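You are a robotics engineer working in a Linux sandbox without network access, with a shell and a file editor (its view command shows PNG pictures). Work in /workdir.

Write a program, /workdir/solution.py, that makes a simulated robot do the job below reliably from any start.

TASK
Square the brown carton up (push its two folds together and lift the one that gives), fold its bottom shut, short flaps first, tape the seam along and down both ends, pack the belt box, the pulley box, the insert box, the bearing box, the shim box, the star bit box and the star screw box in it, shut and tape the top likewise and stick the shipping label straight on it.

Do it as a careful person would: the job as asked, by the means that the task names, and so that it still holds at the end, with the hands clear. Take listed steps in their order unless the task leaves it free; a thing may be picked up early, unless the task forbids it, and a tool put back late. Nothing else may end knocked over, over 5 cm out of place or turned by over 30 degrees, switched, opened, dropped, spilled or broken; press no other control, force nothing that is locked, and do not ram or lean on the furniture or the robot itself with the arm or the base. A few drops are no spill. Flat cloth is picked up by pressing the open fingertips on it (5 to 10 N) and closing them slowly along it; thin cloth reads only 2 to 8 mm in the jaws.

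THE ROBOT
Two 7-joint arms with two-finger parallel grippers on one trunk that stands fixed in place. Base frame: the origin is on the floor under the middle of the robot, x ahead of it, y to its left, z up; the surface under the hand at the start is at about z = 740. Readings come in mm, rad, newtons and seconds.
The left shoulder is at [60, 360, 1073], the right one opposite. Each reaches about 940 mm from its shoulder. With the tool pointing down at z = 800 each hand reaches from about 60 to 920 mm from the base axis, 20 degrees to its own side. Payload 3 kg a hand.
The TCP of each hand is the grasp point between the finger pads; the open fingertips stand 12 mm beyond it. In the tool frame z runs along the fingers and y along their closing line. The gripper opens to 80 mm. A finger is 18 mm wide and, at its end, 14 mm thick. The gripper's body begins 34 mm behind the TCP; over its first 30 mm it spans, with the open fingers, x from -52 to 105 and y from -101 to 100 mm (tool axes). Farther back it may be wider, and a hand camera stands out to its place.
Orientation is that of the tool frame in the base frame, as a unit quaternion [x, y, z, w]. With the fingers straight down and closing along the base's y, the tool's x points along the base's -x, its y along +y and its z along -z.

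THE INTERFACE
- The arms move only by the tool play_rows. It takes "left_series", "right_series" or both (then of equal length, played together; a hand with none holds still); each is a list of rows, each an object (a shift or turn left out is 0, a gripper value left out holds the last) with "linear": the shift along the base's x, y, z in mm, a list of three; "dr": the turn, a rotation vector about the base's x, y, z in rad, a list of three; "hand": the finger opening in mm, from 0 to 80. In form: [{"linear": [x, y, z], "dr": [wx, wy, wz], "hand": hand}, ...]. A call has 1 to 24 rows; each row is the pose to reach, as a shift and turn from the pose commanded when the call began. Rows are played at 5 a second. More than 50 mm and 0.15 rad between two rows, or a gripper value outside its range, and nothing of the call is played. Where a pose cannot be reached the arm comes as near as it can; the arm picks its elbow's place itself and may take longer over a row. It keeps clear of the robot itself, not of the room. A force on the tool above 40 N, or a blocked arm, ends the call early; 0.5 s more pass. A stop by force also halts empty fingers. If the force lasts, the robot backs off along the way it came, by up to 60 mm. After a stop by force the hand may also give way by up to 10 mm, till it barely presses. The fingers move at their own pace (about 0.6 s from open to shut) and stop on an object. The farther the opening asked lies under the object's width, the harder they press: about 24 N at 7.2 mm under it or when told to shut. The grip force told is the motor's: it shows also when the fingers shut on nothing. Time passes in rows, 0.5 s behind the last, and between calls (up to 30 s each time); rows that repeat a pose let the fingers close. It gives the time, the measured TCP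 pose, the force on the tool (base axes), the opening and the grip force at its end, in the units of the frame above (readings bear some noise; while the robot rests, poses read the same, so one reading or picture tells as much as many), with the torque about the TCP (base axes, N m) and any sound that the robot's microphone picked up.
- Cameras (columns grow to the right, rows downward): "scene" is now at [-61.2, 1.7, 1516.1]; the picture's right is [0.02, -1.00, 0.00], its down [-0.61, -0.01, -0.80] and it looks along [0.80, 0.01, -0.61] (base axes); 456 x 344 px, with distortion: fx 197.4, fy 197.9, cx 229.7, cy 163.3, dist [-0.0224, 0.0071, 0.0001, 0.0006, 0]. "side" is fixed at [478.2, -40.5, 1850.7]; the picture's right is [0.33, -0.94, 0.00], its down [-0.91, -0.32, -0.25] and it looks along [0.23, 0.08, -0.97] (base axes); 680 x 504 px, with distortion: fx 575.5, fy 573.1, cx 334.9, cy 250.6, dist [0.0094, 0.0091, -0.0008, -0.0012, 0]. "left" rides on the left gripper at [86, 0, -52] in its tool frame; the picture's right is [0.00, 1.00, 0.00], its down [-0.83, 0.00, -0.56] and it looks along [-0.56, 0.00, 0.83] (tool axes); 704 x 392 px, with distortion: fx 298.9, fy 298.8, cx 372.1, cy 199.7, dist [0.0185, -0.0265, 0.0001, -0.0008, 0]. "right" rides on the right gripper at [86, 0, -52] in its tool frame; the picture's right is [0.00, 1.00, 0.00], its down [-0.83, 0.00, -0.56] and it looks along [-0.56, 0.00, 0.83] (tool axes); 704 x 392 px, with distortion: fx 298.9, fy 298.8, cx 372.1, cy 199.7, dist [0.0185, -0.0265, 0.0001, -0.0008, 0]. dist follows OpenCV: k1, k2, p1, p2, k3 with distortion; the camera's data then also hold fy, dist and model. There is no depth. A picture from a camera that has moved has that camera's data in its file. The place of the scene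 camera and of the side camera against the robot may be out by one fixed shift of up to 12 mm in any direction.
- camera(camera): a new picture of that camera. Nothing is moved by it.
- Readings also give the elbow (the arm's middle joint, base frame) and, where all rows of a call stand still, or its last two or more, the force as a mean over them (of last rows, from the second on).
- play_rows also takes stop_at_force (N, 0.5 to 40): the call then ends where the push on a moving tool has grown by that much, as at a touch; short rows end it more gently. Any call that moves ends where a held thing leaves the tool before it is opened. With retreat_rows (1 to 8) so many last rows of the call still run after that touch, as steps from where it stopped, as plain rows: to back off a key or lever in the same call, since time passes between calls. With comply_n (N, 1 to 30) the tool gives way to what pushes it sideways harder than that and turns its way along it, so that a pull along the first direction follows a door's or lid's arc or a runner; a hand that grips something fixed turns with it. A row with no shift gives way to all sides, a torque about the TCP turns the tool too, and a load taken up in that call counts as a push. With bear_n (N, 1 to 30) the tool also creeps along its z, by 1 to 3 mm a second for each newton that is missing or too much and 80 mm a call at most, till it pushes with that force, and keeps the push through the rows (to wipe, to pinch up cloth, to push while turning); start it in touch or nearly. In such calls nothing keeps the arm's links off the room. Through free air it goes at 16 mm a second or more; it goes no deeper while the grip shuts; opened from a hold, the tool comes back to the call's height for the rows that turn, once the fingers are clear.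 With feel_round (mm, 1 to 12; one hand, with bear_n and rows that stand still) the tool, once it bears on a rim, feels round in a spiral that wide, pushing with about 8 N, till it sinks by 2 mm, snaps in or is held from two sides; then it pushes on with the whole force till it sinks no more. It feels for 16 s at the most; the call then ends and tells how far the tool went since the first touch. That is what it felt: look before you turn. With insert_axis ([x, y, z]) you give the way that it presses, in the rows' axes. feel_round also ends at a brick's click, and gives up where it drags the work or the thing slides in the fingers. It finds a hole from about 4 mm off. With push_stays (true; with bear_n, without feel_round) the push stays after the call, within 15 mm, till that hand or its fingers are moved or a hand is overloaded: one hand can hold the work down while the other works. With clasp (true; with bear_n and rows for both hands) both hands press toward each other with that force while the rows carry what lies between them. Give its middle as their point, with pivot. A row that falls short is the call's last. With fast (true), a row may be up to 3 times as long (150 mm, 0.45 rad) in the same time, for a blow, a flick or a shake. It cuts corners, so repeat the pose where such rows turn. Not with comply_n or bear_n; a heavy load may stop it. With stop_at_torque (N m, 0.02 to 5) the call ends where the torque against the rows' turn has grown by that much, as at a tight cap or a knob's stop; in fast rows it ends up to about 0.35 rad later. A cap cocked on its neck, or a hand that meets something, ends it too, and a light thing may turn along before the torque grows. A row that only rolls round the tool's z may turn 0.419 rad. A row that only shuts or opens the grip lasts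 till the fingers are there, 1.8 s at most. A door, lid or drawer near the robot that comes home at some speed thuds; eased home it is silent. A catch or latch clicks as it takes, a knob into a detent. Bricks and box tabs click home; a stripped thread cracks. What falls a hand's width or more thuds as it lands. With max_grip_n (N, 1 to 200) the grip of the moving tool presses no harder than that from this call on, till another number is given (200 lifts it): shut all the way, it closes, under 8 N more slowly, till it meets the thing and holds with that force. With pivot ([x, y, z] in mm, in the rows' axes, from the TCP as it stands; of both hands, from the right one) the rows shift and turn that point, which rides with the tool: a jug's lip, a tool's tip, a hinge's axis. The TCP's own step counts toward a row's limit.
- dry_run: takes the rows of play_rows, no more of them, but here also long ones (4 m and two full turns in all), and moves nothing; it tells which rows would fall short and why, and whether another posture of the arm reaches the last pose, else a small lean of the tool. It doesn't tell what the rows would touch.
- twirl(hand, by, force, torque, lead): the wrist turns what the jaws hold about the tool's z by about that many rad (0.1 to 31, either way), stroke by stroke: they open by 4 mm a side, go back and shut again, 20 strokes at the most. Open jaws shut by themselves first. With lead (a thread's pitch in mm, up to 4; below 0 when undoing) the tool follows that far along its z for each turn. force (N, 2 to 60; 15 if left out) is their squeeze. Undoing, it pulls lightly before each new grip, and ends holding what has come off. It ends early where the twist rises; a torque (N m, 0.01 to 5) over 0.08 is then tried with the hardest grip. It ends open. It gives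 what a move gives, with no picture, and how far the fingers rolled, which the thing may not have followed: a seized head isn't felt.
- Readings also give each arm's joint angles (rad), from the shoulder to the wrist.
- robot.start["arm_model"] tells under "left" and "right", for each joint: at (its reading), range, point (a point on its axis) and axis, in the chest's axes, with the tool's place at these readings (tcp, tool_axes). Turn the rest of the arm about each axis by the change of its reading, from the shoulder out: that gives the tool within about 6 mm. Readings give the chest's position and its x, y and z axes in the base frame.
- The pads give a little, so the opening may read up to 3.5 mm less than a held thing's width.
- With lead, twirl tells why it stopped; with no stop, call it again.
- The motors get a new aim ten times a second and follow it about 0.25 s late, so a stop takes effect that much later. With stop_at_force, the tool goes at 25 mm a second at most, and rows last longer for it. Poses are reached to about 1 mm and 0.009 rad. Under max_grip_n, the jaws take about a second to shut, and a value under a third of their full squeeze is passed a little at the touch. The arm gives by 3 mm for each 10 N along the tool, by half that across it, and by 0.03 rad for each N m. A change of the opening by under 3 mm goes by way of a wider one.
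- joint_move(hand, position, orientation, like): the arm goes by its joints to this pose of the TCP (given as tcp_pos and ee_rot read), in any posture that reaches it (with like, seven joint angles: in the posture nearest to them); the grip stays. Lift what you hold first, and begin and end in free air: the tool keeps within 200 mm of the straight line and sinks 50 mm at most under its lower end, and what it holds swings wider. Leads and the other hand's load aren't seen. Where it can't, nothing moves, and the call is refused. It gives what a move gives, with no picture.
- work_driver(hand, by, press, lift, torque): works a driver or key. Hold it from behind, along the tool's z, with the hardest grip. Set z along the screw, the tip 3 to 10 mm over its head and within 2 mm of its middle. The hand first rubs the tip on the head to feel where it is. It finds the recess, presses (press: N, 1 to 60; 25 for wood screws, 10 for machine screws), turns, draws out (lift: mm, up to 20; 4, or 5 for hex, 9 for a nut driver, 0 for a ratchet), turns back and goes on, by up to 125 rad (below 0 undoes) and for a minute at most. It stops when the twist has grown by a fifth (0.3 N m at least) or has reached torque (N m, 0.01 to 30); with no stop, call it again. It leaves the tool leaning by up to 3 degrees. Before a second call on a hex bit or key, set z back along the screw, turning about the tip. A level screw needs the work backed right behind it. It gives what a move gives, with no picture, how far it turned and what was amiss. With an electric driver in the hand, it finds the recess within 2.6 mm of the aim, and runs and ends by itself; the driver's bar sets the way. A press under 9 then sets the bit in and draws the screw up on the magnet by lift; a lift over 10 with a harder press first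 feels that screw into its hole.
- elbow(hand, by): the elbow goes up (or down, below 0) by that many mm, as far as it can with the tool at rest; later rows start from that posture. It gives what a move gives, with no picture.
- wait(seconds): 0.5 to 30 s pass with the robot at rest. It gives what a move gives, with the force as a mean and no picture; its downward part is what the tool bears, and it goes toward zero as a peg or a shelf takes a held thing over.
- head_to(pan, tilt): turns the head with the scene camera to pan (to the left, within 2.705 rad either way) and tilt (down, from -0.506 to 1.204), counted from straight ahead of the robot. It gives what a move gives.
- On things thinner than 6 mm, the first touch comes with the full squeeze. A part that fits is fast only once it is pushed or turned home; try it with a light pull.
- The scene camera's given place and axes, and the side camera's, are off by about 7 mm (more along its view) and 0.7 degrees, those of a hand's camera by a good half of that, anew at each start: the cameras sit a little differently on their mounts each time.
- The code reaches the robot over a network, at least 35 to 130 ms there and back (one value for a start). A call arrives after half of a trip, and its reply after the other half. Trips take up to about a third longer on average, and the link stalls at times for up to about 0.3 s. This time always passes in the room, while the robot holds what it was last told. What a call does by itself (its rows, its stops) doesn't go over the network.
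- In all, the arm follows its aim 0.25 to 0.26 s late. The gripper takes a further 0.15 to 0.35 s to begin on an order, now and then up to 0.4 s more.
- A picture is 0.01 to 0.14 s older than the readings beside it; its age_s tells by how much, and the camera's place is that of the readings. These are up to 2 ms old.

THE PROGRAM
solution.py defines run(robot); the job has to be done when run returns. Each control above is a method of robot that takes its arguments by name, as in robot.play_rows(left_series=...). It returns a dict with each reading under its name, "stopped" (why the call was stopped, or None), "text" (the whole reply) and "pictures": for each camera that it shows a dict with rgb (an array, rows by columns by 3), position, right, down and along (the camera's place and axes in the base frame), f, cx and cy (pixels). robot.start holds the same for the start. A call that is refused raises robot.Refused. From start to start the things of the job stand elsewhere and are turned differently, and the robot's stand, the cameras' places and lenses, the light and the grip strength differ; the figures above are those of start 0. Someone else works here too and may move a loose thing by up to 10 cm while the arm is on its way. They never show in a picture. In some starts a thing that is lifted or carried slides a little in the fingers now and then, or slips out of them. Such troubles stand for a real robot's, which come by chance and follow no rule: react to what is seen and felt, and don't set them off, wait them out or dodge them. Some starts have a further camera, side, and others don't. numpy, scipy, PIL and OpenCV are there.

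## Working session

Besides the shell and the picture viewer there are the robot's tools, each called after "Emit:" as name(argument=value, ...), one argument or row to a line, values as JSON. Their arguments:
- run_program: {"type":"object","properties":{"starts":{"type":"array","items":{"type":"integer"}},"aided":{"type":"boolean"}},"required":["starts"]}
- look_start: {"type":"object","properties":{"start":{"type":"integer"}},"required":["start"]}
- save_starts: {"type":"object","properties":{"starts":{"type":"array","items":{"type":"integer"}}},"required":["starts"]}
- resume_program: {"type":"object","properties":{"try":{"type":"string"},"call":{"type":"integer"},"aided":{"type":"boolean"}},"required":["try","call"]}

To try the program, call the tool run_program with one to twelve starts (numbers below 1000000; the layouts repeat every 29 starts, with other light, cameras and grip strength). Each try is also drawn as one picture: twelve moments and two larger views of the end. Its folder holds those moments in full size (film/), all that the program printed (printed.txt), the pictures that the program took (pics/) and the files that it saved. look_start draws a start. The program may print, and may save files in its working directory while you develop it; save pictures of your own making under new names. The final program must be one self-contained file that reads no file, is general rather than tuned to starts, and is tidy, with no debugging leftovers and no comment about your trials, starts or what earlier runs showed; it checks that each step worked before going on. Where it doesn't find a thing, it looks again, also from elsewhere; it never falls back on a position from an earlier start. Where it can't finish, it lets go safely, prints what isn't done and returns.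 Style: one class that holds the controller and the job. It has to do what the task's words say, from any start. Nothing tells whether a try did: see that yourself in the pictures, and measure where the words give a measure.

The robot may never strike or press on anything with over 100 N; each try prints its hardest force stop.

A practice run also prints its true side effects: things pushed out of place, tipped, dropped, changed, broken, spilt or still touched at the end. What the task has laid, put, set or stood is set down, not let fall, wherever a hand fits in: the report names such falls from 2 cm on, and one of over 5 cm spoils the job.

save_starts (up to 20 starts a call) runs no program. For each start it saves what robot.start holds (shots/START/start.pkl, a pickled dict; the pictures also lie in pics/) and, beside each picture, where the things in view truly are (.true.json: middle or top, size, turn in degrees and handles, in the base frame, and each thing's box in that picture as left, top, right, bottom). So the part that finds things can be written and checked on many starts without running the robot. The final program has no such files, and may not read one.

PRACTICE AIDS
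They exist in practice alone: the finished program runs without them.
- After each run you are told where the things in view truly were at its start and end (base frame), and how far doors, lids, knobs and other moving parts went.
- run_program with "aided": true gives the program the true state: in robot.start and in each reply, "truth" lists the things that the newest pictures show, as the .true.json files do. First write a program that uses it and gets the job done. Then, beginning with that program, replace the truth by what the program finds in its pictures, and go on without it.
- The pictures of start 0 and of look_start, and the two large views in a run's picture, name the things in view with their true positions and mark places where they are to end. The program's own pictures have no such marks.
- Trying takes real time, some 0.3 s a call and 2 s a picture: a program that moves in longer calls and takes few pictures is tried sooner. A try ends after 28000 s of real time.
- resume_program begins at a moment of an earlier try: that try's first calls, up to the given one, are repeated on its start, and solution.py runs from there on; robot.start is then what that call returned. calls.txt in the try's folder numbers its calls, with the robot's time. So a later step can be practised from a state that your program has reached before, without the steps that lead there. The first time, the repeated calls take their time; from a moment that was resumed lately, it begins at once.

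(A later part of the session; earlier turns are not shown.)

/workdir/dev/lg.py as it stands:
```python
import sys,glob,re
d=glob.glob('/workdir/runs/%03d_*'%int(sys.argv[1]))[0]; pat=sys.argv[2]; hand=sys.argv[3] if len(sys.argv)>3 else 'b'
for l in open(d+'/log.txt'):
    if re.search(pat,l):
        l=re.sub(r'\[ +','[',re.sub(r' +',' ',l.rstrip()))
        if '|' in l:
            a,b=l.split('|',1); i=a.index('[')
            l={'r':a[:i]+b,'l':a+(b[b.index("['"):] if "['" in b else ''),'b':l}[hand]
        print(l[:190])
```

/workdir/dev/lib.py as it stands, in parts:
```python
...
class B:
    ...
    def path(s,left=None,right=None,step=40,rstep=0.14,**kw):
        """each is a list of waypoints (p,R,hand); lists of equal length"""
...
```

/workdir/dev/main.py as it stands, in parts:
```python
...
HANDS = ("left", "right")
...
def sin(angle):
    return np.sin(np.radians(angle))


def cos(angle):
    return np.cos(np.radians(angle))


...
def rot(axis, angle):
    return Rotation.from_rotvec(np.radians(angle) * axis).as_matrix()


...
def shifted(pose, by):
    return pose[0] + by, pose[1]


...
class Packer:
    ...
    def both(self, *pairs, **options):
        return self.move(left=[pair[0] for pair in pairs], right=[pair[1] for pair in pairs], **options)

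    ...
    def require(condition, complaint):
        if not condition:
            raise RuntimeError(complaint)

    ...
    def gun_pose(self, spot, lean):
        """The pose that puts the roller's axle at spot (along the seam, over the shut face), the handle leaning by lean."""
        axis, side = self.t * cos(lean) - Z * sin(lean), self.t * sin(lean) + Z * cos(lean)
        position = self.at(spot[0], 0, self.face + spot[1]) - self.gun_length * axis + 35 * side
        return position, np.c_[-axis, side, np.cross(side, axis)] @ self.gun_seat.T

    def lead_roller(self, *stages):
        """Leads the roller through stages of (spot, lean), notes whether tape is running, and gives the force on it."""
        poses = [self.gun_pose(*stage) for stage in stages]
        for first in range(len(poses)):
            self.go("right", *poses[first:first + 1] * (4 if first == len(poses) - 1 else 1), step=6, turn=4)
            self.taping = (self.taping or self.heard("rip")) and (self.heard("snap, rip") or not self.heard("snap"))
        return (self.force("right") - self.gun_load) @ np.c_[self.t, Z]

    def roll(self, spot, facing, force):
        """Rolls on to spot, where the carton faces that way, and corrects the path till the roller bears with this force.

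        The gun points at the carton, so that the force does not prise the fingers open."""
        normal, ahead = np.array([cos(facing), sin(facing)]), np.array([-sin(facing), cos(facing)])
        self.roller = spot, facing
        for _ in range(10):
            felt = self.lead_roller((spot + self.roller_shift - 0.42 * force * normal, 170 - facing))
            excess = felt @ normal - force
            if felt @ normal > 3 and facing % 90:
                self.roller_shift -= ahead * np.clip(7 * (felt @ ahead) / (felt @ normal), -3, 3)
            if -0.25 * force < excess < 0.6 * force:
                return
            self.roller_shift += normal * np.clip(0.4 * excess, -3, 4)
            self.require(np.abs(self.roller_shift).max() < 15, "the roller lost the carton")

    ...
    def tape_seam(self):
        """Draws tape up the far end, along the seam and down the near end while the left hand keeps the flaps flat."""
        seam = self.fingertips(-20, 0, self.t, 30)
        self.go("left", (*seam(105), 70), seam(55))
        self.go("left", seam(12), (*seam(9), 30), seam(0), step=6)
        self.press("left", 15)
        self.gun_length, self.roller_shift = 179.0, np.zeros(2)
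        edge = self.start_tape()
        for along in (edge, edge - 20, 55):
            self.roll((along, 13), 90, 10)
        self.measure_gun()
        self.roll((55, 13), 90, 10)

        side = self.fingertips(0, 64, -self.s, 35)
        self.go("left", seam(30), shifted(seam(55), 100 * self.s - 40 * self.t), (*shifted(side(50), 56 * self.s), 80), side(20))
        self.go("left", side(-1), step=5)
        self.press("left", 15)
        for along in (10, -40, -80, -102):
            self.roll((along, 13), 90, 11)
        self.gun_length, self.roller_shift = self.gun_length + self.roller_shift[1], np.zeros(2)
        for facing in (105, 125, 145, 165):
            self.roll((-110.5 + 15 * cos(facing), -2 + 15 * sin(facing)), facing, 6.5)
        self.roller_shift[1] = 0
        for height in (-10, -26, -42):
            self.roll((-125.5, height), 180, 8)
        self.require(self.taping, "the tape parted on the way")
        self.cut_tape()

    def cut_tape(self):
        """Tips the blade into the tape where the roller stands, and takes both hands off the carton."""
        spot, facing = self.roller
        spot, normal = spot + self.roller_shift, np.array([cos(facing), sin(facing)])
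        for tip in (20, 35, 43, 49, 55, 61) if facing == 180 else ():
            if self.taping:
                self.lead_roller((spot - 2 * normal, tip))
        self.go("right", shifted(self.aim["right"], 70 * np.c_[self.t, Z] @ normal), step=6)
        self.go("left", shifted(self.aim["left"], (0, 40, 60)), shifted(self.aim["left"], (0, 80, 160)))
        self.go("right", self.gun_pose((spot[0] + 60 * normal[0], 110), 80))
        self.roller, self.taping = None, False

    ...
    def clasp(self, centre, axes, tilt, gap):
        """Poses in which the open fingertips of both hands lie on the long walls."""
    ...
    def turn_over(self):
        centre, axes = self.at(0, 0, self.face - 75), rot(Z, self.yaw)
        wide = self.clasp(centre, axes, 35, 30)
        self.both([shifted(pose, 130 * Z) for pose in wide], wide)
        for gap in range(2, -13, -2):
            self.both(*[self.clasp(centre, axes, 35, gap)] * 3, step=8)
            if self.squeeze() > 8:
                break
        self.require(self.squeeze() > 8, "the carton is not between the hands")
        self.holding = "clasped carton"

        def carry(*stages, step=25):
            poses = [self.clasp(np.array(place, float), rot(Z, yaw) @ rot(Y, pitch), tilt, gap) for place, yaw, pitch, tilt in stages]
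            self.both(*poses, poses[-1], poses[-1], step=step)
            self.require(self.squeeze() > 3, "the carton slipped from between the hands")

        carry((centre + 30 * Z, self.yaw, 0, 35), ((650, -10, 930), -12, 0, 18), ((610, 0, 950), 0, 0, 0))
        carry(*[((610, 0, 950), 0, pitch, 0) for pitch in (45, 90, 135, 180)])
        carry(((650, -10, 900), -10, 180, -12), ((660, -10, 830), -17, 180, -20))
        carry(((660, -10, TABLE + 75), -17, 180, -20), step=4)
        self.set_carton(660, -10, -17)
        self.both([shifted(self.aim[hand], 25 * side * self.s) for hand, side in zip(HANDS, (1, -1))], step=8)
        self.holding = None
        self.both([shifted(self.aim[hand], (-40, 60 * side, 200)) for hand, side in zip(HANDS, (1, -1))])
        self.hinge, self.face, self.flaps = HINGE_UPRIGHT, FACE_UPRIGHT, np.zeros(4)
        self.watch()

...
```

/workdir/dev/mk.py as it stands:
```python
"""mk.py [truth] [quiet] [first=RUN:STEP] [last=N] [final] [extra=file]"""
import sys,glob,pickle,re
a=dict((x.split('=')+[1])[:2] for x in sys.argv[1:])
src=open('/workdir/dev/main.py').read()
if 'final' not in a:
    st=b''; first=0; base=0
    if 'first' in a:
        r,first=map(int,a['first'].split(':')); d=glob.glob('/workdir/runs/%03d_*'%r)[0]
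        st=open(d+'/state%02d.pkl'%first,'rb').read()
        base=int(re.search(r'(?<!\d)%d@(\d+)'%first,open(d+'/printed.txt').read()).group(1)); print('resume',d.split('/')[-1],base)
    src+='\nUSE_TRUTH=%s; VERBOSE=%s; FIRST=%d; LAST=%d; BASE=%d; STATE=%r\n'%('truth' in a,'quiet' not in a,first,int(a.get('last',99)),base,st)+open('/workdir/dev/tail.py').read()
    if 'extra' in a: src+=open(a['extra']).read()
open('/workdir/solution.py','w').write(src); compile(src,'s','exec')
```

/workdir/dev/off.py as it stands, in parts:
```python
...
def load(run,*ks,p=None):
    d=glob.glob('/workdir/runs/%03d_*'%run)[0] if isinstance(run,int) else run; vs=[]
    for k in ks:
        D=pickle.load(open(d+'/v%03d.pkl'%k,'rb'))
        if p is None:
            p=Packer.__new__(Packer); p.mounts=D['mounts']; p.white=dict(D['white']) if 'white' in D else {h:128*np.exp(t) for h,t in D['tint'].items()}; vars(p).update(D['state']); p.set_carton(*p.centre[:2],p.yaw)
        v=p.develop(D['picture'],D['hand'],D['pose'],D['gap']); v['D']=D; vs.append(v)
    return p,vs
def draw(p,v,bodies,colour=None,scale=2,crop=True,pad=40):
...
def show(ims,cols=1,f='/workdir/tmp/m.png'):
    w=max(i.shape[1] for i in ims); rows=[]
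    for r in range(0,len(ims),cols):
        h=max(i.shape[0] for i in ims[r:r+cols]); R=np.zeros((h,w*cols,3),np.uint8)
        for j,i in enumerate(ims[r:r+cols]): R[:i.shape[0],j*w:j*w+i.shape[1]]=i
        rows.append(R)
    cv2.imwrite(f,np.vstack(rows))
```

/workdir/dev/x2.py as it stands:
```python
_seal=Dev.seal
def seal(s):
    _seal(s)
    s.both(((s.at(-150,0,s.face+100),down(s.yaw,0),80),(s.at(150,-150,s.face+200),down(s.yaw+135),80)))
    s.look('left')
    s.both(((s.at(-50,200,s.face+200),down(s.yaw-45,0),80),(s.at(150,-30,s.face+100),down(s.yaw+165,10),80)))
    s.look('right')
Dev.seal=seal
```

Emit:
resume_program(
  try="060_start7",
  call=126,
)

```text
start 7: the program ran to its end; ended at 386 s after 72 calls; force stops 0; side effects: none; picture: runs/070_start7/film.png
truly, at the start (base frame, mm): brown carton middle [725.0, 130.0, 742.0], turned -90.0 degrees; belt box middle [710.0, 320.0, 754.0], turned -92.0 degrees; brown carton inside top [680.0, 130.0, 823.0], turned -90.0 degrees; pulley box middle [800.0, 310.0, 755.0], turned -86.0 degrees; insert box middle [625.0, 315.0, 751.0], turned -87.0 degrees; bearing box middle [640.0, 415.0, 754.0], turned -95.0 degrees; shim box middle [885.0, 340.0, 750.0], turned -88.0 degrees; star bit box middle [805.0, 415.0, 750.0], turned -94.0 degrees; star screw box middle [725.0, 420.0, 751.0], turned -84.0 degrees; shipping label middle [845.0, -380.0, 815.0], turned -90.0 degrees; brown carton back bottom flap middle [634.0, -30.0, 751.0], turned to 0.0 degrees (shut 90.0, open 0.0); brown carton back wall middle [725.0, -30.0, 751.0], turned to 178.0 degrees (shut 90.0, open 0.0); red tape gun middle [744.0, -241.0, 769.0], turned 2.0 degrees; brown carton back top flap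 middle [816.0, -30.0, 751.0], turned to 0.0 degrees (shut 90.0, open 0.0); brown carton front bottom flap middle [634.0, 130.0, 742.0], turned to 0.0 degrees (shut 90.0, open 0.0); brown carton left bottom flap middle [638.0, 160.0, 748.0], turned to 0.0 degrees (shut 90.0, open 0.0)
truly, at the end (base frame, mm): brown carton middle [614.0, -83.0, 871.0], turned -23.0 degrees; belt box middle [710.0, 320.0, 754.0], turned -92.0 degrees; brown carton inside top [646.0, -8.0, 916.0], turned -23.0 degrees; pulley box middle [800.0, 310.0, 755.0], turned -86.0 degrees; insert box middle [625.0, 315.0, 751.0], turned -87.0 degrees; bearing box middle [640.0, 415.0, 754.0], turned -95.0 degrees; shim box middle [885.0, 340.0, 750.0], turned -88.0 degrees; star bit box middle [805.0, 415.0, 750.0], turned -94.0 degrees; star screw box middle [725.0, 420.0, 751.0], turned -84.0 degrees; shipping label middle [845.0, -380.0, 815.0], turned -90.0 degrees; brown carton back bottom flap middle [669.0, 28.0, 922.0], turned to 90.2 degrees (shut 90.0, open 0.0); brown carton left bottom flap middle [583.0, 18.0, 918.0], turned to 89.9 degrees (shut 90.0, open 0.0); brown carton back wall middle [685.0, 65.0, 871.0], turned to 92.4 degrees (shut 90.0, open 0.0); brown carton right bottom flap middle [715.0, -36.0, 918.0], turned to 89.9 degrees (shut 90.0, open 0.0); brown carton front bottom flap middle [630.0, -45.0, 922.0], turned to 90.2 degrees (shut 90.0, open 0.0); brown carton left wall middle [547.0, 36.0, 871.0], turned to 87.6 degrees (shut 90.0, open 0.0)
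truly, parts that move: brown carton back bottom flap turns from 90 (shut) to 0 (open) degrees: 0 at the start, 0 to 90.3 on the way, 90.2 at the end; brown carton back wall turns from 90 (shut) to 0 (open) degrees: 178 at the start, 92.3 to 178 on the way, 92.4 at the end; brown carton back top flap turns from 90 (shut) to 0 (open) degrees: 0 at the start, 0 to 0 on the way, 0 at the end; brown carton front bottom flap turns from 90 (shut) to 0 (open) degrees: 0 at the start, 0 to 90.3 on the way, 90.2 at the end; brown carton left bottom flap turns from 90 (shut) to 0 (open) degrees: 0 at the start, 0 to 90 on the way, 89.9 at the end; brown carton right bottom flap turns from 90 (shut) to 0 (open) degrees: 88.8 at the start, 88.8 to 90 on the way, 89.9 at the end; brown carton right wall turns from 90 (shut) to 0 (open) degrees: 87.7 at the start, 87.7 to 87.7 on the way, 87.7 at the end; brown carton front top flap turns from 90 (shut) to 0 (open) degrees: -0.2 at the start, -0.2 to 1.3 on the way, 1.3 at the end
4@126
  red tape gun v23 [ 655.7 -260.8    1.9] 
  seat droop 0.0 twist 0.2 
  seat droop 1.3 twist -0.0 
  seat droop 1.7 twist 0.1 
FAIL the bottom's tape RuntimeError('the roller lost the carton') [('seal', 1124), ('seal', 862), ('tape_seam', 841), ('roll', 798), ('require', 279)] #188
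Stopped because the roller lost the carton. Not done: the bottom's tape.
5@198
```

```bash
cd /workdir; python3 dev/lg.py 70 'roll|cut|start_tape' r | cut -c1-120
```

```text
144 start_tape:807 t289  [770.7 -63.9 1066.5] F[0.1 -1.5 -4.8] g21.8 Tz0.10
147 start_tape:809 t293  [770.8 -63.8 1066.5] F[-0.1 0.2 -4.3] g21.8 Tz0.16
148 start_tape:814 t294  [762.3 -59.2 1068.2] F[0.1 -0.4 -3.9] g21.8 Tz0.16
149 start_tape:814 t296  [762.3 -59.2 1068.2] F[-0.1 -0. -4.2] g21.8 Tz0.11
150 start_tape:814 t297  [760.3 -57.7 1067.2] F[0. -0.1 -4.1] g21.8 Tz0.14
151 start_tape:814 t299  [759.3 -57.9 1067.6] F[-0.2 -0.1 -3.9] g21.8 Tz0.14
152 start_tape:814 t300  [758.9 -56.3 1067.8] F[0.6 -0.2 -4. ] g21.8 Tz-0.03
153 start_tape:814 t302  [756.7 -56.1 1068.1] F[2.1 -1.1 -4. ] g21.8 Tz-0.31
154 start_tape:814 t303  [755.4 -55.8 1068.2] F[3.2 -1.4 -4.2] g21.8 Tz-0.47
155 start_tape:814 t304  [754.6 -55.4 1068.4] F[3.2 -1.3 -4.2] g21.8 Tz-0.53
156 start_tape:814 t306  [751.9 -53.7 1067.5] F[3.4 -1.7 -4.1] g22.0 Tz-0.55 ['heard: rip']
157 start_tape:815 t307  [728.4 -45.1 1075.1] F[4.5 -1.2 -3.8] g22.6 Tz-0.58
158 start_tape:815 t309  [709. -35.4 1079.9] F[3.3 0. -4.6] g22.6 Tz-0.45 ['heard: rip']
159 start_tape:815 t310  [701.5 -31.4 1092.8] F[3.1 -1.2 -2.7] g22.3 Tz-0.39
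160 start_tape:815 t311  [704.4 -32.7 1105.4] F[2.2 -0.1 -2.6] g22.3 Tz-0.11
161 start_tape:815 t313  [722.6 -40.6 1118.6] F[1.2 0.5 -3.8] g21.8 Tz0.13
162 start_tape:815 t315  [744.4 -50.3 1120.5] F[0. -0.2 -4. ] g21.8 Tz0.15
163 roll:791 t317  [745.5 -50.4 1117.6] F[-0.6 -0.3 3. ] g21.8 Tz0.25 ['heard: rip']
164 roll:791 t318  [745. -50.8 1117.6] F[-0.6 0.1 5.2] g21.8 Tz0.17
165 roll:791 t320  [726.3 -42.4 1117.6] F[0.7 -0.3 5.8] g21.8 Tz-0.03 ['heard: rip']
166 roll:791 t323  [701.6 -30.5 1117.8] F[0.9 -0.6 8. ] g21.8 Tz-0.05 ['heard: rip']
169 roll:791 t325  [701.2 -30.7 1117.8] F[0.5 0.4 4.9] g21.8 Tz-0.00
175 roll:791 t337  [661.1 -12.4 1117.5] F[0.8 -0.5 7.6] g21.8 Tz-0.09 ['heard: rip, rip']
176 roll:791 t340  [613.8 6.2 1117.7] F[1. 0.2 7.6] g21.8 Tz-0.16 ['heard: rip']
177 roll:791 t343  [577.3 23.1 1117.8] F[1.2 -0.3 9. ] g21.8 Tz-0.13 ['heard: rip, rip']
178 roll:791 t345  [557.9 31.9 1117.6] F[0.8 -0.7 7.9] g21.8 Tz-0.09 ['heard: rip']
179 roll:791 t348  [502.4 53.9 1109.6] F[-2.2 0.7 -0.8] g21.8 Tz0.49
180 roll:791 t350  [503.3 53.8 1109.8] F[-2.9 1.4 -0.5] g21.8 Tz0.59
181 roll:791 t351  [506.3 52.4 1110.7] F[-3.4 1.4 0.6] g22.4 Tz0.65
182 roll:791 t355  [453. 75.4 1081.4] F[-2. 1.1 -3.5] g23.4 Tz0.54 ['heard: rip']
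183 roll:791 t356  [453.9 76. 1080.3] F[-3.2 1.4 -3.3] g23.4 Tz0.64
184 roll:791 t357  [454.9 75.4 1079.4] F[-2.7 1.6 -3.6] g23.2 Tz0.64
185 roll:791 t359  [455.7 74.9 1077.8] F[-2.5 1.5 -4.2] g23.6 Tz0.61
186 roll:791 t360  [457.6 74.4 1076.4] F[-2.5 1.6 -4.4] g23.7 Tz0.66
187 roll:791 t362  [458.7 73.5 1074.3] F[-2.5 1.2 -4.1] g23.8 Tz0.67
188 roll:791 t363  [460.2 72.6 1072.6] F[-2.7 1.4 -4.4] g24.2 Tz0.66
189 cut_tape:855 t366  [421.7 89.8 1129.5] F[-0.6 -0.2 -3.8] g24.2 Tz0.22
190 cut_tape:856 t368  [422.3 89.6 1129.3] F[-0.4 0.3 -4.4] g24.2 Tz0.20
191 cut_tape:857 t370  [524.6 45.2 1215.6] F[0.4 -0.2 -3.7] g22.2 Tz0.12 ['heard: snap']
```

```bash
cd /workdir; python3 - <<'E'
s=open('dev/main.py').read()
s=s.replace('''        normal, ahead = np.array([cos(facing), sin(facing)]), np.array([-sin(facing), cos(facing)])
''','''        normal = np.array([cos(facing), sin(facing)])
''')
s=s.replace('''            if felt @ normal > 3 and facing % 90:
                self.roller_shift -= ahead * np.clip(7 * (felt @ ahead) / (felt @ normal), -3, 3)
''','')
old=s[s.index("        for along in (10, -40, -80, -102):"):s.index("        self.require(self.taping, \"the tape parted on the way\")")]
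new='''        for along, force in ((10, 11), (-40, 11), (-80, 11), (-97, 8)):
            self.roll((along, 13), 90, force)
        self.gun_length, self.roller_shift = self.gun_length + self.roller_shift[1], np.array([-5.0, 0.0])
        self.lead_roller(((-122, 10), 80), ((-131, 6), 35), ((-135, -11), -10))
        for height in (-11, -11, -26, -42):
            self.roll((-125.5, height), 180, 8)
'''
s=s.replace(old,new)
open('dev/main.py','w').write(s)
E
python3 dev/mk.py first=60:4 last=4 extra=dev/x2.py
```

```text
resume 060_start7 126
```

Emit:
resume_program(
  try="060_start7",
  call=126,
)

```text
start 7: the program ran to its end; ended at 420 s after 90 calls; force stops 0; side effects: none; picture: runs/071_start7/film.png
truly, at the start (base frame, mm): brown carton middle [725.0, 130.0, 742.0], turned -90.0 degrees; belt box middle [710.0, 320.0, 754.0], turned -92.0 degrees; brown carton inside top [680.0, 130.0, 823.0], turned -90.0 degrees; pulley box middle [800.0, 310.0, 755.0], turned -86.0 degrees; insert box middle [625.0, 315.0, 751.0], turned -87.0 degrees; bearing box middle [640.0, 415.0, 754.0], turned -95.0 degrees; shim box middle [885.0, 340.0, 750.0], turned -88.0 degrees; star bit box middle [805.0, 415.0, 750.0], turned -94.0 degrees; star screw box middle [725.0, 420.0, 751.0], turned -84.0 degrees; shipping label middle [845.0, -380.0, 815.0], turned -90.0 degrees; brown carton back bottom flap middle [634.0, -30.0, 751.0], turned to 0.0 degrees (shut 90.0, open 0.0); brown carton back wall middle [725.0, -30.0, 751.0], turned to 178.0 degrees (shut 90.0, open 0.0); red tape gun middle [744.0, -241.0, 769.0], turned 2.0 degrees; brown carton back top flap middle [816.0, -30.0, 751.0], turned to 0.0 degrees (shut 90.0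, open 0.0); brown carton front bottom flap middle [634.0, 130.0, 742.0], turned to 0.0 degrees (shut 90.0, open 0.0); brown carton left bottom flap middle [638.0, 160.0, 748.0], turned to 0.0 degrees (shut 90.0, open 0.0)
truly, at the end (base frame, mm): brown carton middle [621.0, -85.0, 871.0], turned -21.0 degrees; belt box middle [710.0, 320.0, 754.0], turned -92.0 degrees; brown carton inside top [651.0, -8.0, 916.0], turned -21.0 degrees; pulley box middle [800.0, 310.0, 755.0], turned -86.0 degrees; insert box middle [625.0, 315.0, 751.0], turned -87.0 degrees; bearing box middle [640.0, 415.0, 754.0], turned -95.0 degrees; shim box middle [885.0, 340.0, 750.0], turned -88.0 degrees; star bit box middle [805.0, 415.0, 750.0], turned -94.0 degrees; star screw box middle [725.0, 420.0, 751.0], turned -84.0 degrees; shipping label middle [845.0, -380.0, 815.0], turned -90.0 degrees; brown carton right bottom flap middle [721.0, -34.0, 918.0], turned to 89.8 degrees (shut 90.0, open 0.0); brown carton right wall middle [758.0, -50.0, 871.0], turned to 87.7 degrees (shut 90.0, open 0.0); brown carton front bottom flap middle [636.0, -47.0, 922.0], turned to 90.1 degrees (shut 90.0, open 0.0); brown carton back bottom flap middle [672.0, 28.0, 922.0], turned to 90.1 degrees (shut 90.0, open 0.0); brown carton back wall middle [686.0, 66.0, 871.0], turned to 92.3 degrees (shut 90.0, open 0.0); brown carton right top flap middle [758.0, -50.0, 784.0], turned to -0.0 degrees (shut 90.0, open 0.0)
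truly, parts that move: brown carton back bottom flap turns from 90 (shut) to 0 (open) degrees: 0 at the start, 0 to 90.3 on the way, 90.1 at the end; brown carton back wall turns from 90 (shut) to 0 (open) degrees: 178 at the start, 92.3 to 178 on the way, 92.3 at the end; brown carton back top flap turns from 90 (shut) to 0 (open) degrees: 0 at the start, 0 to 0 on the way, 0 at the end; brown carton front bottom flap turns from 90 (shut) to 0 (open) degrees: 0 at the start, 0 to 90.3 on the way, 90.1 at the end; brown carton left bottom flap turns from 90 (shut) to 0 (open) degrees: 0 at the start, 0 to 90 on the way, 89.8 at the end; brown carton right bottom flap turns from 90 (shut) to 0 (open) degrees: 88.8 at the start, 88.8 to 90 on the way, 89.8 at the end; brown carton right wall turns from 90 (shut) to 0 (open) degrees: 87.7 at the start, 87.7 to 87.7 on the way, 87.7 at the end; brown carton front top flap turns from 90 (shut) to 0 (open) degrees: -0.2 at the start, -0.2 to 1 on the way, 1 at the end
4@126
  red tape gun v23 [ 655.7 -260.8    1.9] 
  seat droop -0.7 twist 0.1 
  seat droop 0.5 twist 0.1 
  seat droop 0.8 twist -0.0 
  stand v28 [653.5  -9.6 -21. ] [ 89.1  89.5  94.4 113.2]  m0.88
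The carton is packed, taped and labelled.
5@216
```

```bash
cd /workdir; python3 dev/lg.py 71 'roll|cut|tape_seam|return_gun' r | cut -c1-120 | tail -32
```

```text
171 tape_seam:833 t330  [701.6 -31.4 1117.3] F[0. 0.6 5.1] g22.0 Tz0.07
175 roll:791 t336  [660.9 -12.4 1117.4] F[1. -0.6 8.3] g22.0 Tz-0.11 ['heard: rip, rip']
176 roll:791 t339  [614.5 6.4 1117.3] F[1.6 -0.6 9.8] g22.0 Tz-0.18 ['heard: rip']
177 roll:791 t341  [578.4 22.8 1117.2] F[0.9 -0.9 9. ] g22.0 Tz-0.09 ['heard: rip, rip']
178 roll:791 t343  [562.1 28.9 1117.2] F[0.9 -0.1 6.6] g22.0 Tz-0.09 ['heard: rip']
179 tape_seam:838 t345  [539.9 38. 1114.2] F[-0.6 0.7 -4.8] g22.0 Tz0.12
180 tape_seam:838 t350  [416.8 89.6 1061.8] F[-0.4 -0.6 -3.3] g22.3 Tz0.26
181 tape_seam:838 t351  [412.7 92.6 1059.9] F[1.1 0.2 -4.1] g22.3 Tz0.25
182 tape_seam:838 t357  [362.3 116.3 927.4] F[1.4 -0.5 -4.7] g22.3 Tz0.23 ['heard: rip']
183 tape_seam:838 t358  [358. 117.7 917.1] F[0.1 0.2 -4.1] g22.3 Tz0.26
184 roll:791 t360  [366. 113.8 916.1] F[-0.1 0.1 -4.2] g22.3 Tz0.24
185 roll:791 t361  [367.5 113.3 915.6] F[0.1 0.3 -4.1] g22.3 Tz0.24
186 roll:791 t363  [369.3 113.5 915.2] F[-5.1 2.3 -3.8] g22.3 Tz0.25
187 roll:791 t364  [369.5 112.5 915.3] F[-5.5 2.4 -4.1] g22.3 Tz0.27
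188 roll:791 t366  [370.1 111.8 915.7] F[-5.8 2.8 -4. ] g22.3 Tz0.34
189 roll:791 t367  [370.2 111.8 915.7] F[-6.1 2.6 -4.6] g22.3 Tz0.33
190 roll:791 t369  [370.2 111.5 902.2] F[-4.5 2.4 -3.8] g22.0 Tz0.19 ['heard: rip']
191 roll:791 t370  [370.3 111.4 902. ] F[-6. 2.9 -3.5] g22.0 Tz0.13
192 roll:791 t372  [370.5 111.3 885.9] F[-5.9 2.9 -3.7] g22.0 Tz0.16
193 cut_tape:850 t377  [397. 100.7 975.2] F[-0.2 0.1 -3.8] g22.4 Tz0.26 ['heard: rip']
194 cut_tape:850 t379  [423.6 88.7 1011.3] F[-0.1 -0.4 -3.7] g22.4 Tz0.24
195 cut_tape:850 t382  [440.2 81.6 1027.7] F[0. 0.2 -4.3] g22.4 Tz0.26
196 cut_tape:850 t384  [456.4 75.5 1037.2] F[0.2 0.1 -4.2] g22.4 Tz0.22
197 cut_tape:850 t386  [471.3 68.1 1048.3] F[-1.4 0.6 -4.1] g22.4 Tz0.41 ['heard: snap']
198 cut_tape:851 t389  [407.5 97.1 1047.2] F[-0.4 0.1 -4.6] g22.4 Tz0.21
199 cut_tape:852 t390  [407.8 97.4 1046.8] F[-1. -0.7 -4.8] g22.4 Tz0.22
200 cut_tape:853 t392  [486.5 64.4 1210.7] F[0.3 0.8 -3.9] g22.0 Tz0.10
201 return_gun:747 t398  [694.3 -259.7 902.4] F[-0.4 0.2 -4.4] g22.0 Tz0.16
202 return_gun:747 t400  [707.9 -258.4 782.5] F[0.2 -0.6 -3.1] g22.0 Tz-0.00
203 return_gun:748 t402  [707.8 -259.2 766.9] F[-0.6 -1.1 -0.7] g22.0 Tz0.04 ["stopped in row 5 (right hand): the force 
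204 return_gun:749 t403  [707.4 -259.3 766.7] F[-0.3 0.1 -0.6] g60.1 Tz-0.01
205 return_gun:751 t406  [710. -257. 1101.] F[0.2 0.5 -0.4] g60.1 Tz-0.02
```

```bash
cd /workdir; python3 - <<'E'
import sys; sys.path.insert(0,'dev')
from off import *
p,vs=load(71,27,28,29,30)
show([draw(p,v,None,None,1,False) for v in vs],2)
E
```

```text
(no output)
```

View /workdir/tmp/m.png

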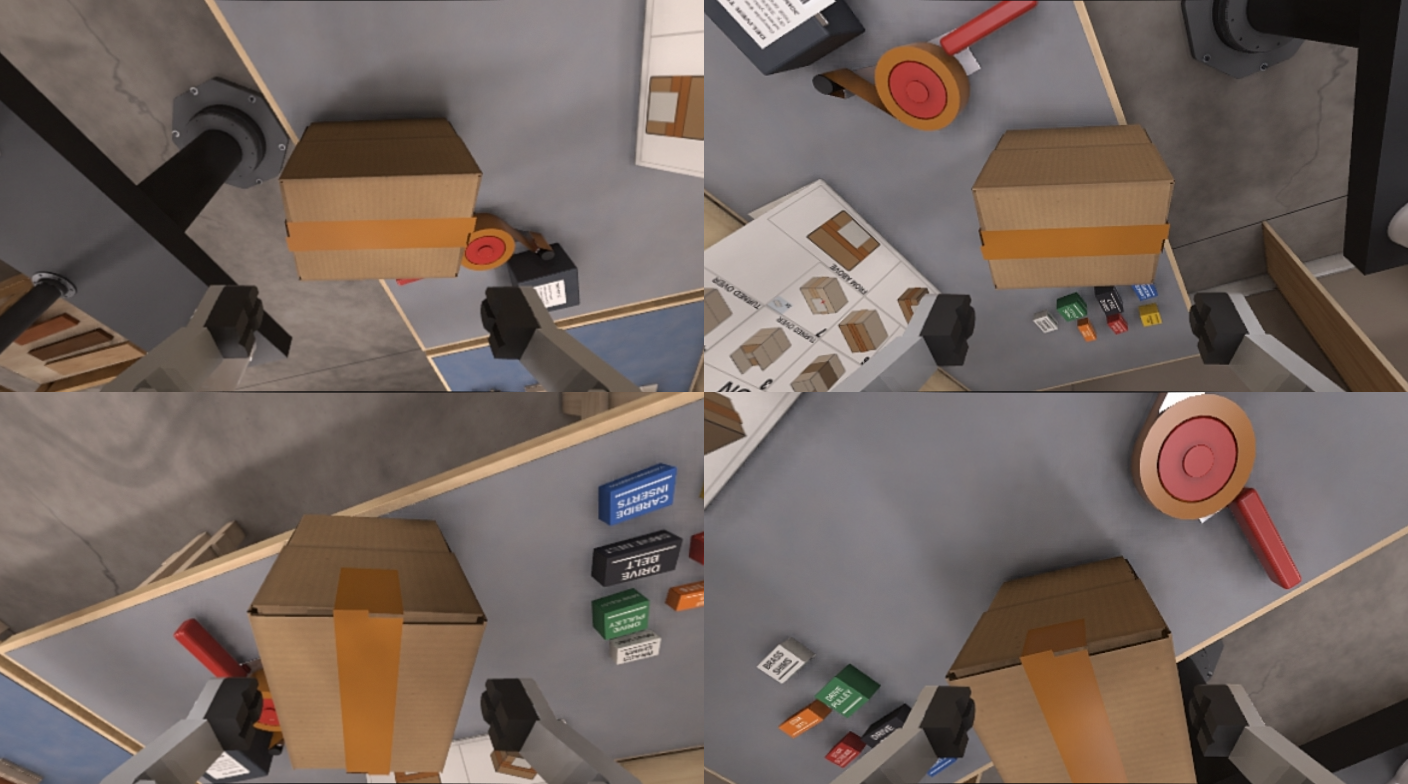

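```bash
cd /workdir; python3 - <<'E'
s=open('dev/main.py').read()
s=s.replace("self.gun_length * axis + 35 * side","self.gun_length * axis + 37 * side")
s=s.replace('''        for tip in (20, 35, 43, 49, 55, 61) if facing == 180 else ():
            if self.taping:
                self.lead_roller((spot - 2 * normal, tip))
''','''        for lean, depth in ((20, 3), (35, 3), (44, 3), (50, 4), (55, 4), (58, 6), (61, 9)):
            if self.taping and facing == 180:
                self.lead_roller((spot - depth * normal, lean))
''')
open('dev/main.py','w').write(s)
E
python3 dev/mk.py first=71:5
```

```text
resume 071_start7 216
```

Emit:
resume_program(
  try="071_start7",
  call=216,
  aided=true,
)

```text
start 7: the program ran to its end; ended at 451 s after 15 calls; force stops 0; side effects: none; picture: runs/072_start7/film.png
truly, at the start (base frame, mm): brown carton middle [725.0, 130.0, 742.0], turned -90.0 degrees; belt box middle [710.0, 320.0, 754.0], turned -92.0 degrees; brown carton inside top [680.0, 130.0, 823.0], turned -90.0 degrees; pulley box middle [800.0, 310.0, 755.0], turned -86.0 degrees; insert box middle [625.0, 315.0, 751.0], turned -87.0 degrees; bearing box middle [640.0, 415.0, 754.0], turned -95.0 degrees; shim box middle [885.0, 340.0, 750.0], turned -88.0 degrees; star bit box middle [805.0, 415.0, 750.0], turned -94.0 degrees; star screw box middle [725.0, 420.0, 751.0], turned -84.0 degrees; shipping label middle [845.0, -380.0, 815.0], turned -90.0 degrees; brown carton back bottom flap middle [634.0, -30.0, 751.0], turned to 0.0 degrees (shut 90.0, open 0.0); brown carton back wall middle [725.0, -30.0, 751.0], turned to 178.0 degrees (shut 90.0, open 0.0); red tape gun middle [744.0, -241.0, 769.0], turned 2.0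 degrees; brown carton back top flap middle [816.0, -30.0, 751.0], turned to 0.0 degrees (shut 90.0, open 0.0); brown carton front bottom flap middle [634.0, 130.0, 742.0], turned to 0.0 degrees (shut 90.0, open 0.0); brown carton left bottom flap middle [638.0, 160.0, 748.0], turned to 0.0 degrees (shut 90.0, open 0.0)
truly, at the end (base frame, mm): brown carton middle [638.0, -88.0, 792.0], turned 163.0 degrees; belt box middle [710.0, 320.0, 754.0], turned -92.0 degrees; brown carton inside top [662.0, -10.0, 748.0], turned 163.0 degrees; pulley box middle [800.0, 310.0, 755.0], turned -86.0 degrees; insert box middle [625.0, 315.0, 751.0], turned -87.0 degrees; bearing box middle [640.0, 415.0, 754.0], turned -95.0 degrees; shim box middle [885.0, 340.0, 750.0], turned -88.0 degrees; star bit box middle [805.0, 415.0, 750.0], turned -94.0 degrees; star screw box middle [725.0, 420.0, 751.0], turned -84.0 degrees; shipping label middle [845.0, -380.0, 815.0], turned -90.0 degrees; brown carton back top flap middle [680.0, 69.0, 884.0], turned to 1.2 degrees (shut 90.0, open 0.0); brown carton front top flap middle [638.0, -88.0, 884.0], turned to 0.4 degrees (shut 90.0, open 0.0); brown carton right top flap middle [552.0, 24.0, 880.0], turned to -0.0 degrees (shut 90.0, open 0.0); brown carton back wall middle [680.0, 70.0, 793.0], turned to 92.3 degrees (shut 90.0, open 0.0); brown carton left top flap middle [766.0, -42.0, 880.0], turned to -0.6 degrees (shut 90.0, open 0.0); brown carton right wall middle [552.0, 24.0, 792.0], turned to 87.7 degrees (shut 90.0, open 0.0)
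truly, parts that move: brown carton back bottom flap turns from 90 (shut) to 0 (open) degrees: 0 at the start, 0 to 90.3 on the way, 89.9 at the end; brown carton back wall turns from 90 (shut) to 0 (open) degrees: 178 at the start, 92.3 to 178 on the way, 92.3 at the end; brown carton back top flap turns from 90 (shut) to 0 (open) degrees: 0 at the start, 0 to 1.3 on the way, 1.2 at the end; brown carton front bottom flap turns from 90 (shut) to 0 (open) degrees: 0 at the start, 0 to 90.3 on the way, 90 at the end; brown carton left bottom flap turns from 90 (shut) to 0 (open) degrees: 0 at the start, 0 to 90 on the way, 89.7 at the end; brown carton right bottom flap turns from 90 (shut) to 0 (open) degrees: 88.8 at the start, 88.8 to 90 on the way, 89.7 at the end; brown carton right wall turns from 90 (shut) to 0 (open) degrees: 87.7 at the start, 87.7 to 87.7 on the way, 87.7 at the end; brown carton front top flap turns from 90 (shut) to 0 (open) degrees: -0.2 at the start, -0.2 to 1 on the way, 0.4 at the end
5@216
  #230 watch:597 ['left hand out of reach, approached as far as the arm can: row 11 (row 11: the arm is stretched; short by 3.0 mm and 0.07 rad)']
FAIL turning the carton over RuntimeError('the left hand did not reach its pose') [('turn_over', 905), ('watch', 597), ('both', 252), ('move', 226), ('play', 245)] #230
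  #231 let_go:1005 ['left hand out of reach, approached as far as the arm can: row 1 (row 1: the arm is stretched; short by 30.0 mm and 0.0 rad)']
Stopped because the left hand did not reach its pose. Not done: turning the carton over, opening the top, packing the belt box, packing the pulley box, packing the insert box, packing the bearing box, packing the shim box, packing the star bit box, packing the star screw box, the top's short flaps, the top's long flaps, the top's tape, the label.
100@231
```

```bash
cd /workdir; python3 dev/lg.py 72 '.' b | cut -c1-170
```

```text
== 5 turning the carton over
217 turn_over:883 t424 [702.6 113.5 861.9] F[-0.6 -0.1 0.1] g80.1 | [607.2 -126.9 861.3] F[-0.1 0.5 0.6] g79.9 Tz0.02
218 turn_over:885 t426 [690.5 87.2 860.9] F[-0. 0.1 -0.3] g80.1 | [617. -102.8 858.5] F[0.3 -0. -0.2] g79.9 Tz-0.04
219 turn_over:885 t427 [689.5 85.5 860.8] F[0. -0.3 0. ] g80.1 | [617.9 -101.3 858.4] F[-0.2 0. 0.1] g79.9 Tz-0.04
220 turn_over:885 t428 [689. 83.8 861.1] F[0.6 2.3 -0.2] g80.1 | [617.8 -100.2 858.5] F[-0.5 -2.2 0.4] g79.8 Tz0.02
221 turn_over:885 t429 [690.1 83.9 861.2] F[2.2 6.9 -0.6] g80.1 | [618.7 -99.9 858.6] F[-2. -6.6 -0.1] g79.8 Tz-0.01
222 turn_over:885 t430 [691. 84.2 861. ] F[3.9 9.7 -0.2] g80.1 | [620.2 -99.8 858.6] F[-3.6 -9.4 -0.1] g79.8 Tz-0.05
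223 turn_over:896 t433 [612.9 97.1 950.9] F[-1.7 10.8 -0.5] g80.1 | [611.3 -94.3 949.8] F[1.1 -10.5 -0.2] g79.9 Tz0.03
224 turn_over:897 t439 [612.3 96.2 951. ] F[-0.1 9.9 -1.7] g80.1 | [612.4 -95.3 949.6] F[-0.2 -10.2 0.7] g79.9 Tz-0.02
225 turn_over:897 t440 [612.3 96.3 950.9] F[-0.8 10.1 -1.3] g80.1 | [612.3 -95.1 949.6] F[0.7 -10.4 0.2] g79.9 Tz0.04
226 turn_over:898 t442 [688.5 85.2 837. ] F[4.3 11.6 -0.6] g80.1 | [633.2 -102.8 833.2] F[-3.9 -11.3 -1.1] g79.9 Tz-0.29
227 turn_over:899 t444 [689.7 85.4 821.7] F[2.4 10.5 -0.5] g80.1 | [633.2 -102.4 819.2] F[-2.4 -10.9 -0.7] g79.9 Tz-0.21
228 turn_over:901 t445 [695.5 104.6 821.5] F[0.2 0. 0.3] g80.1 | [626. -123. 819.5] F[0.1 -0.6 -1.1] g79.9 Tz-0.01
229 turn_over:903 t447 [652.5 163.9 1022.5] F[0.2 -0.2 0.4] g80.1 | [585.2 -183.6 1021.2] F[-0.4 0.5 -0.3] g79.9 Tz-0.03
230 watch:597 t450 [676.4 153.5 1044. ] F[0.5 -1.3 0.7] g80.1 | [598.8 -170.1 1044. ] F[0.5 0.2 0.2] g79.9 Tz0.01 ['left hand out of reach, approached as far as the arm c
231 let_go:1005 t451 [676.2 153.3 1044.5] F[0. -0.6 -0.7] g80.1 | [611.1 -187.9 1064. ] F[-0.6 -0.4 0.8] g79.9 Tz0.02 ['left hand out of reach, approached as far as the a
```

```bash
cd /workdir; grep -n "def " dev/job.py | head -40; awk '/def turn/,/def open_top|def spread|def pack/' dev/job.py | head -50
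```

```text
1:def sind(a): return np.sin(np.radians(a))
2:def cosd(a): return np.cos(np.radians(a))
5:    def setc(b,c,yaw):
7:    def locate(b,name=None):
12:    def at(b,u,s,z): return b.c+u*b.t+s*b.s+z*Z
13:    def home(b):
15:    def flare(b,top):
17:        def P(al,r=62): return fpush(c+80*s+top*Z,s,al,r,90,s,th=0),fpush(c-80*s+top*Z,-s,al,r,90,-s,th=0)
24:    def shorts(b,top):
26:        def P(al,r=58):
37:    def longs(b,top):
41:        def lng(sg,al,r=42,be=58): return fpush(c+sg*80*s+top*Z,-sg*s,al,r,be,sg*s)
52:    def get_gun(b):
55:    def put_gun(b):
59:    def gq(b,tag):
68:    def gp(b,u,z,th):
70:    def tape1(b,top):
82:    def tape2(b):
86:    def cut(b):
91:    def clasp_pose(b,C,Rc,tau,gap):
97:    def cq(b,tag):
101:    def turn(b):
110:        def to(C,R,tau,**k): return b.both(*b.clasp_pose(V(C),R,tau,gap),step=25,**k)
119:    def flare2(b,top,amax,wait=0):
121:        def P(al,r=62): return fpush(c+80*s+top*Z,s,al,r,90,s,th=0),fpush(c-80*s+top*Z,-s,al,r,90,-s,th=0)
131:    def pick(b,k,H,depth=10):
134:    def flare3(b,top,amax,wait=0):
136:        def P(al,ar,r=62):
149:    def shorts2(b,top):
151:        def P(al,ar,r=58):
163:    def longs2(b,top):
167:        def lng(sg,al,r=42,be=58): return fpush(c+sg*80*s+top*Z,-sg*s,al,r,be,sg*s)
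178:    def pack(b):
203:    def gp2(b,q,th):
205:    def give(b,th):
207:    def roll(b,q,a,th,F0,tag=''):
218:    def press(b,h,F,lim=14):
224:    def tape(b,top,da):
    def turn(b):
        R0=rotv(Z,b.yaw); C=b.at(0,0,925-75)
        L,R=b.clasp_pose(C,R0,35,30)
        b.both((L[0]+Z*130,L[1],80),(R[0]+Z*130,R[1],80)); b.both(L,R); b.cq('pre')
        gap=2
        while gap>-12:
            b.both(*b.clasp_pose(C,R0,35,gap),step=8)
            if b.cq('gap%d'%gap)>8: break
            gap-=2
        def to(C,R,tau,**k): return b.both(*b.clasp_pose(V(C),R,tau,gap),step=25,**k)
        to(C+Z*30,R0,35); b.cq('lift'); to((650,-10,930),rotv(Z,-12),18); b.cq('a'); to((610,0,950),np.eye(3),0); b.cq('b'); b.cam('scene','c0')
        for a in (45,90,135,180): to((610,0,950),rotv(Y,a),0); b.cq(a)
        b.cam('scene','c1')
        F=rotv(Y,180)
        to((650,-10,900),rotv(Z,-10)@F,-12); b.cq('c'); to((660,-10,835),rotv(Z,-17)@F,-20); b.cq('d'); b.tr('carton')
        to((660,-10,805),rotv(Z,-17)@F,-20,stop_at_force=3); b.cq('down')
        b.both(*[(b.cmd[h][0]+rotv(Z,-17)@Y*sg*25,None) for h,sg in (('left',1),('right',-1))],step=8)
        b.both(*[(b.cmd[h][0]+V(-40,sg*60,200),None) for h,sg in (('left',1),('right',-1))]); flaps(b,'turned','s1')
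    def flare2(b,top,amax,wait=0):
        c,t,s=b.c,b.t,b.s
        def P(al,r=62): return fpush(c+80*s+top*Z,s,al,r,90,s,th=0),fpush(c-80*s+top*Z,-s,al,r,90,-s,th=0)
        L,R=P(-8)
        b.both((L[0]+Z*80+s*40,L[1],0),(R[0]+Z*80-s*40,R[1],0)); b.both((L[0]+Z*40,L[1]),(R[0]+Z*40,R[1]))
        b.both(L,R,stop_at_force=4)
        W=[P(al) for al in np.arange(0,amax+1,15)]
        b.path(left=[w[0] for w in W],right=[w[1] for w in W],step=8); flaps(b,'out')
        if wait: b.wait(wait)
        W=[P(al) for al in (amax-20,amax-40,amax-55)]
        b.path(left=[w[0] for w in W],right=[w[1] for w in W],step=15)
        L,R=W[-1]; b.both((L[0]+Z*80,L[1]),(R[0]+Z*80,R[1])); flaps(b,'flared')
    def pick(b,k,H,depth=10):
        yaw=(k['yaw']+180)%180-180; p=V(k['centre']); p[2]=740+H-depth+12; R=ydown(yaw)
        b.go('left',p*V(1,1,0)+1000*Z,R,72); b.go('left',p+Z*40); b.go('left',p); b.hold('left',0); b.tq('grip'); b.go('left',p*V(1,1,0)+1000*Z); b.tq('up')
    def flare3(b,top,amax,wait=0):
        c,t,s=b.c,b.t,b.s
        def P(al,ar,r=62):
            return fpush(c-110*t+(top-3.5)*Z,-t,al,r,np.interp(al,(-8,40),(96,90)),-t,th=0),fpush(c+110*t+(top-3.5)*Z,t,ar,r,np.interp(ar,(-12,40),(92,76)),t,th=0)
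        L,R=P(-12,-12)
        b.both((b.at(-110,120,top+140),ydown(b.yaw-45),0),(b.at(90,-120,top+140),ydown(b.yaw+135),0))
        b.both((L[0]+Z*50,L[1]),(R[0]+Z*50,R[1]))
        b.both(L,R,stop_at_force=4)
        W=[P(*a) for a in ((0,0),(15,14),(30,24),(45,30),(60,34),(75,37),(90,39),(amax,40))]
        b.path(left=[w[0] for w in W],right=[w[1] for w in W],step=8); flaps(b,'out')
        if wait: b.wait(wait)
        W=[P(*a) for a in ((80,25),(60,10),(45,0))]
        b.path(left=[w[0] for w in W],right=[w[1] for w in W],step=15)
        L,R=W[-1]; b.both((L[0]+Z*80,L[1]),(R[0]+Z*80,R[1])); 
        b.both((b.at(-110,120,top+160),ydown(b.yaw-45)),(b.at(90,-120,top+160),ydown(b.yaw+135))); flaps(b,'flared')
    def shorts2(b,top):
        c,t,s=b.c,b.t,b.s
```

```bash
cd /workdir; python3 - <<'E'
s=open('dev/main.py').read()
s=s.replace('''        self.both([shifted(self.aim[hand], (-40, 60 * side, 200)) for hand, side in zip(HANDS, (1, -1))])
''','''        self.both([shifted(self.aim[hand], (-40, 60 * side, 200)) for hand, side in zip(HANDS, (1, -1))],
                  *[self.clasp(np.array([610.0, 0, 1050]), rot(Y, pitch), 0, 90) for pitch in (135, 45, 0)])
''')
open('dev/main.py','w').write(s)
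E
python3 dev/mk.py first=71:5
```

```text
resume 071_start7 216
```

Emit:
resume_program(
  try="071_start7",
  call=216,
  aided=true,
)

```text
start 7: the program ran to its end; ended at 583 s after 85 calls; force stops 0; side effects: pk pulley is still touched; picture: runs/073_start7/film.png
truly, at the start (base frame, mm): brown carton middle [725.0, 130.0, 742.0], turned -90.0 degrees; belt box middle [710.0, 320.0, 754.0], turned -92.0 degrees; brown carton inside top [680.0, 130.0, 823.0], turned -90.0 degrees; pulley box middle [800.0, 310.0, 755.0], turned -86.0 degrees; insert box middle [625.0, 315.0, 751.0], turned -87.0 degrees; bearing box middle [640.0, 415.0, 754.0], turned -95.0 degrees; shim box middle [885.0, 340.0, 750.0], turned -88.0 degrees; star bit box middle [805.0, 415.0, 750.0], turned -94.0 degrees; star screw box middle [725.0, 420.0, 751.0], turned -84.0 degrees; shipping label middle [845.0, -380.0, 815.0], turned -90.0 degrees; brown carton back bottom flap middle [634.0, -30.0, 751.0], turned to 0.0 degrees (shut 90.0, open 0.0); brown carton back wall middle [725.0, -30.0, 751.0], turned to 178.0 degrees (shut 90.0, open 0.0); red tape gun middle [744.0, -241.0, 769.0], turned 2.0 degrees; brown carton back top flap middle [816.0, -30.0, 751.0], turned to 0.0 degrees (shut 90.0, open 0.0); brown carton front bottom flap middle [634.0, 130.0, 742.0], turned to 0.0 degrees (shut 90.0, open 0.0); brown carton left bottom flap middle [638.0, 160.0, 748.0], turned to 0.0 degrees (shut 90.0, open 0.0)
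truly, at the end (base frame, mm): brown carton middle [643.0, -88.0, 792.0], turned 162.0 degrees; belt box middle [657.0, -38.0, 757.0], turned 72.0 degrees; brown carton inside top [668.0, -10.0, 748.0], turned 162.0 degrees; pulley box middle [666.0, 68.0, 971.0], turned -103.0 degrees; insert box middle [625.0, 315.0, 751.0], turned -87.0 degrees; bearing box middle [640.0, 415.0, 754.0], turned -95.0 degrees; shim box middle [885.0, 340.0, 750.0], turned -88.0 degrees; star bit box middle [805.0, 415.0, 750.0], turned -94.0 degrees; star screw box middle [725.0, 420.0, 751.0], turned -84.0 degrees; shipping label middle [845.0, -380.0, 815.0], turned -90.0 degrees; brown carton back top flap middle [697.0, 100.0, 869.0], turned to -51.0 degrees (shut 90.0, open 0.0); brown carton right top flap middle [525.0, 35.0, 861.0], turned to -58.1 degrees (shut 90.0, open 0.0); brown carton left top flap middle [785.0, -47.0, 877.0], turned to -20.2 degrees (shut 90.0, open 0.0); brown carton back wall middle [687.0, 70.0, 792.0], turned to 92.4 degrees (shut 90.0, open 0.0); brown carton front top flap middle [633.0, -118.0, 869.0], turned to -51.2 degrees (shut 90.0, open 0.0); brown carton right wall middle [559.0, 26.0, 792.0], turned to 87.6 degrees (shut 90.0, open 0.0)
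truly, parts that move: brown carton back bottom flap turns from 90 (shut) to 0 (open) degrees: 0 at the start, 0 to 90.1 on the way, 90 at the end; brown carton back wall turns from 90 (shut) to 0 (open) degrees: 178 at the start, 92.3 to 178 on the way, 92.4 at the end; brown carton back top flap turns from 90 (shut) to 0 (open) degrees: 0 at the start, -87.5 to 1.3 on the way, -51 at the end; brown carton front bottom flap turns from 90 (shut) to 0 (open) degrees: 0 at the start, 0 to 90.1 on the way, 90 at the end; brown carton left bottom flap turns from 90 (shut) to 0 (open) degrees: 0 at the start, 0 to 89.8 on the way, 89.7 at the end; brown carton right bottom flap turns from 90 (shut) to 0 (open) degrees: 89.8 at the start, 89.7 to 89.8 on the way, 89.7 at the end; brown carton right wall turns from 90 (shut) to 0 (open) degrees: 87.7 at the start, 87.6 to 87.7 on the way, 87.6 at the end; brown carton right top flap turns from 90 (shut) to 0 (open) degrees: -0 at the start, -98.4 to -0 on the way, -58.1 at the end
5@216
  stand v32 [659.2  -8.1 -17.3] [ 0.9 -0.   1.9  1.1] err [-2.8  1.9 -0.3] true [-0.  -0.6  1.2  0.4] m0.89
6@236
  stand v34 [659.2  -8.2 -17.3] [1.4 0.5 2.8 2.1] err [-2.8  1.8 -0.3] true [-0.  -0.6  1.2  0.4] m0.89
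  stand v36 [666.1  -9.2 -17.6] [-54.4 -18.8   3.4   3.1] err [-2.9  1.8  0.4] true [-58.2 -20.3   1.2   0.4] m0.80
  stand v38 [665.8  -9.  -17.8] [-55.6 -17.3 -54.1 -53.3] err [-2.2  1.   0.2] true [-58.1 -20.3 -51.1 -51.2] m0.70
7@266
  belt box v39 None err None
  belt box v40 [709.7 322.1  87.6] err [-0.3  2.1 -0.4]
  belt box v41 None err None
  belt box v42 None err None
  belt box v43 [710.  322.3  87.6] err [ 0.   2.3 -0.4]
8@290
  pulley box v44 [800.3 309.9  93.9] err [ 0.3 -0.1 -0.1]
  pulley box v45 [801.3 310.6  93.8] err [ 1.3  0.6 -0.2]
  #300 pack:948 ['left hand out of reach, approached as far as the arm can: row 16 (row 16: the arm would meet the other arm; short by 35.0 mm and 0.087 rad)']
FAIL packing the pulley box RuntimeError('the left hand did not reach its pose') [('<lambda>', 1014), ('pack', 948), ('go', 249), ('move', 226), ('play', 245)] #300
  #301 let_go:1006 ['left hand out of reach, approached as far as the arm can: row 1 (row 1: the arm would meet the other arm; short by 29.0 mm and 0.0 rad)', 'right hand out of reach, approached as far as the arm can: row 1 (row 1: the arm would meet the other arm; short by 5.0
Stopped because the left hand did not reach its pose. Not done: packing the pulley box, packing the insert box, packing the bearing box, packing the shim box, packing the star bit box, packing the star screw box, the top's short flaps, the top's long flaps, the top's tape, the label.
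100@301
```

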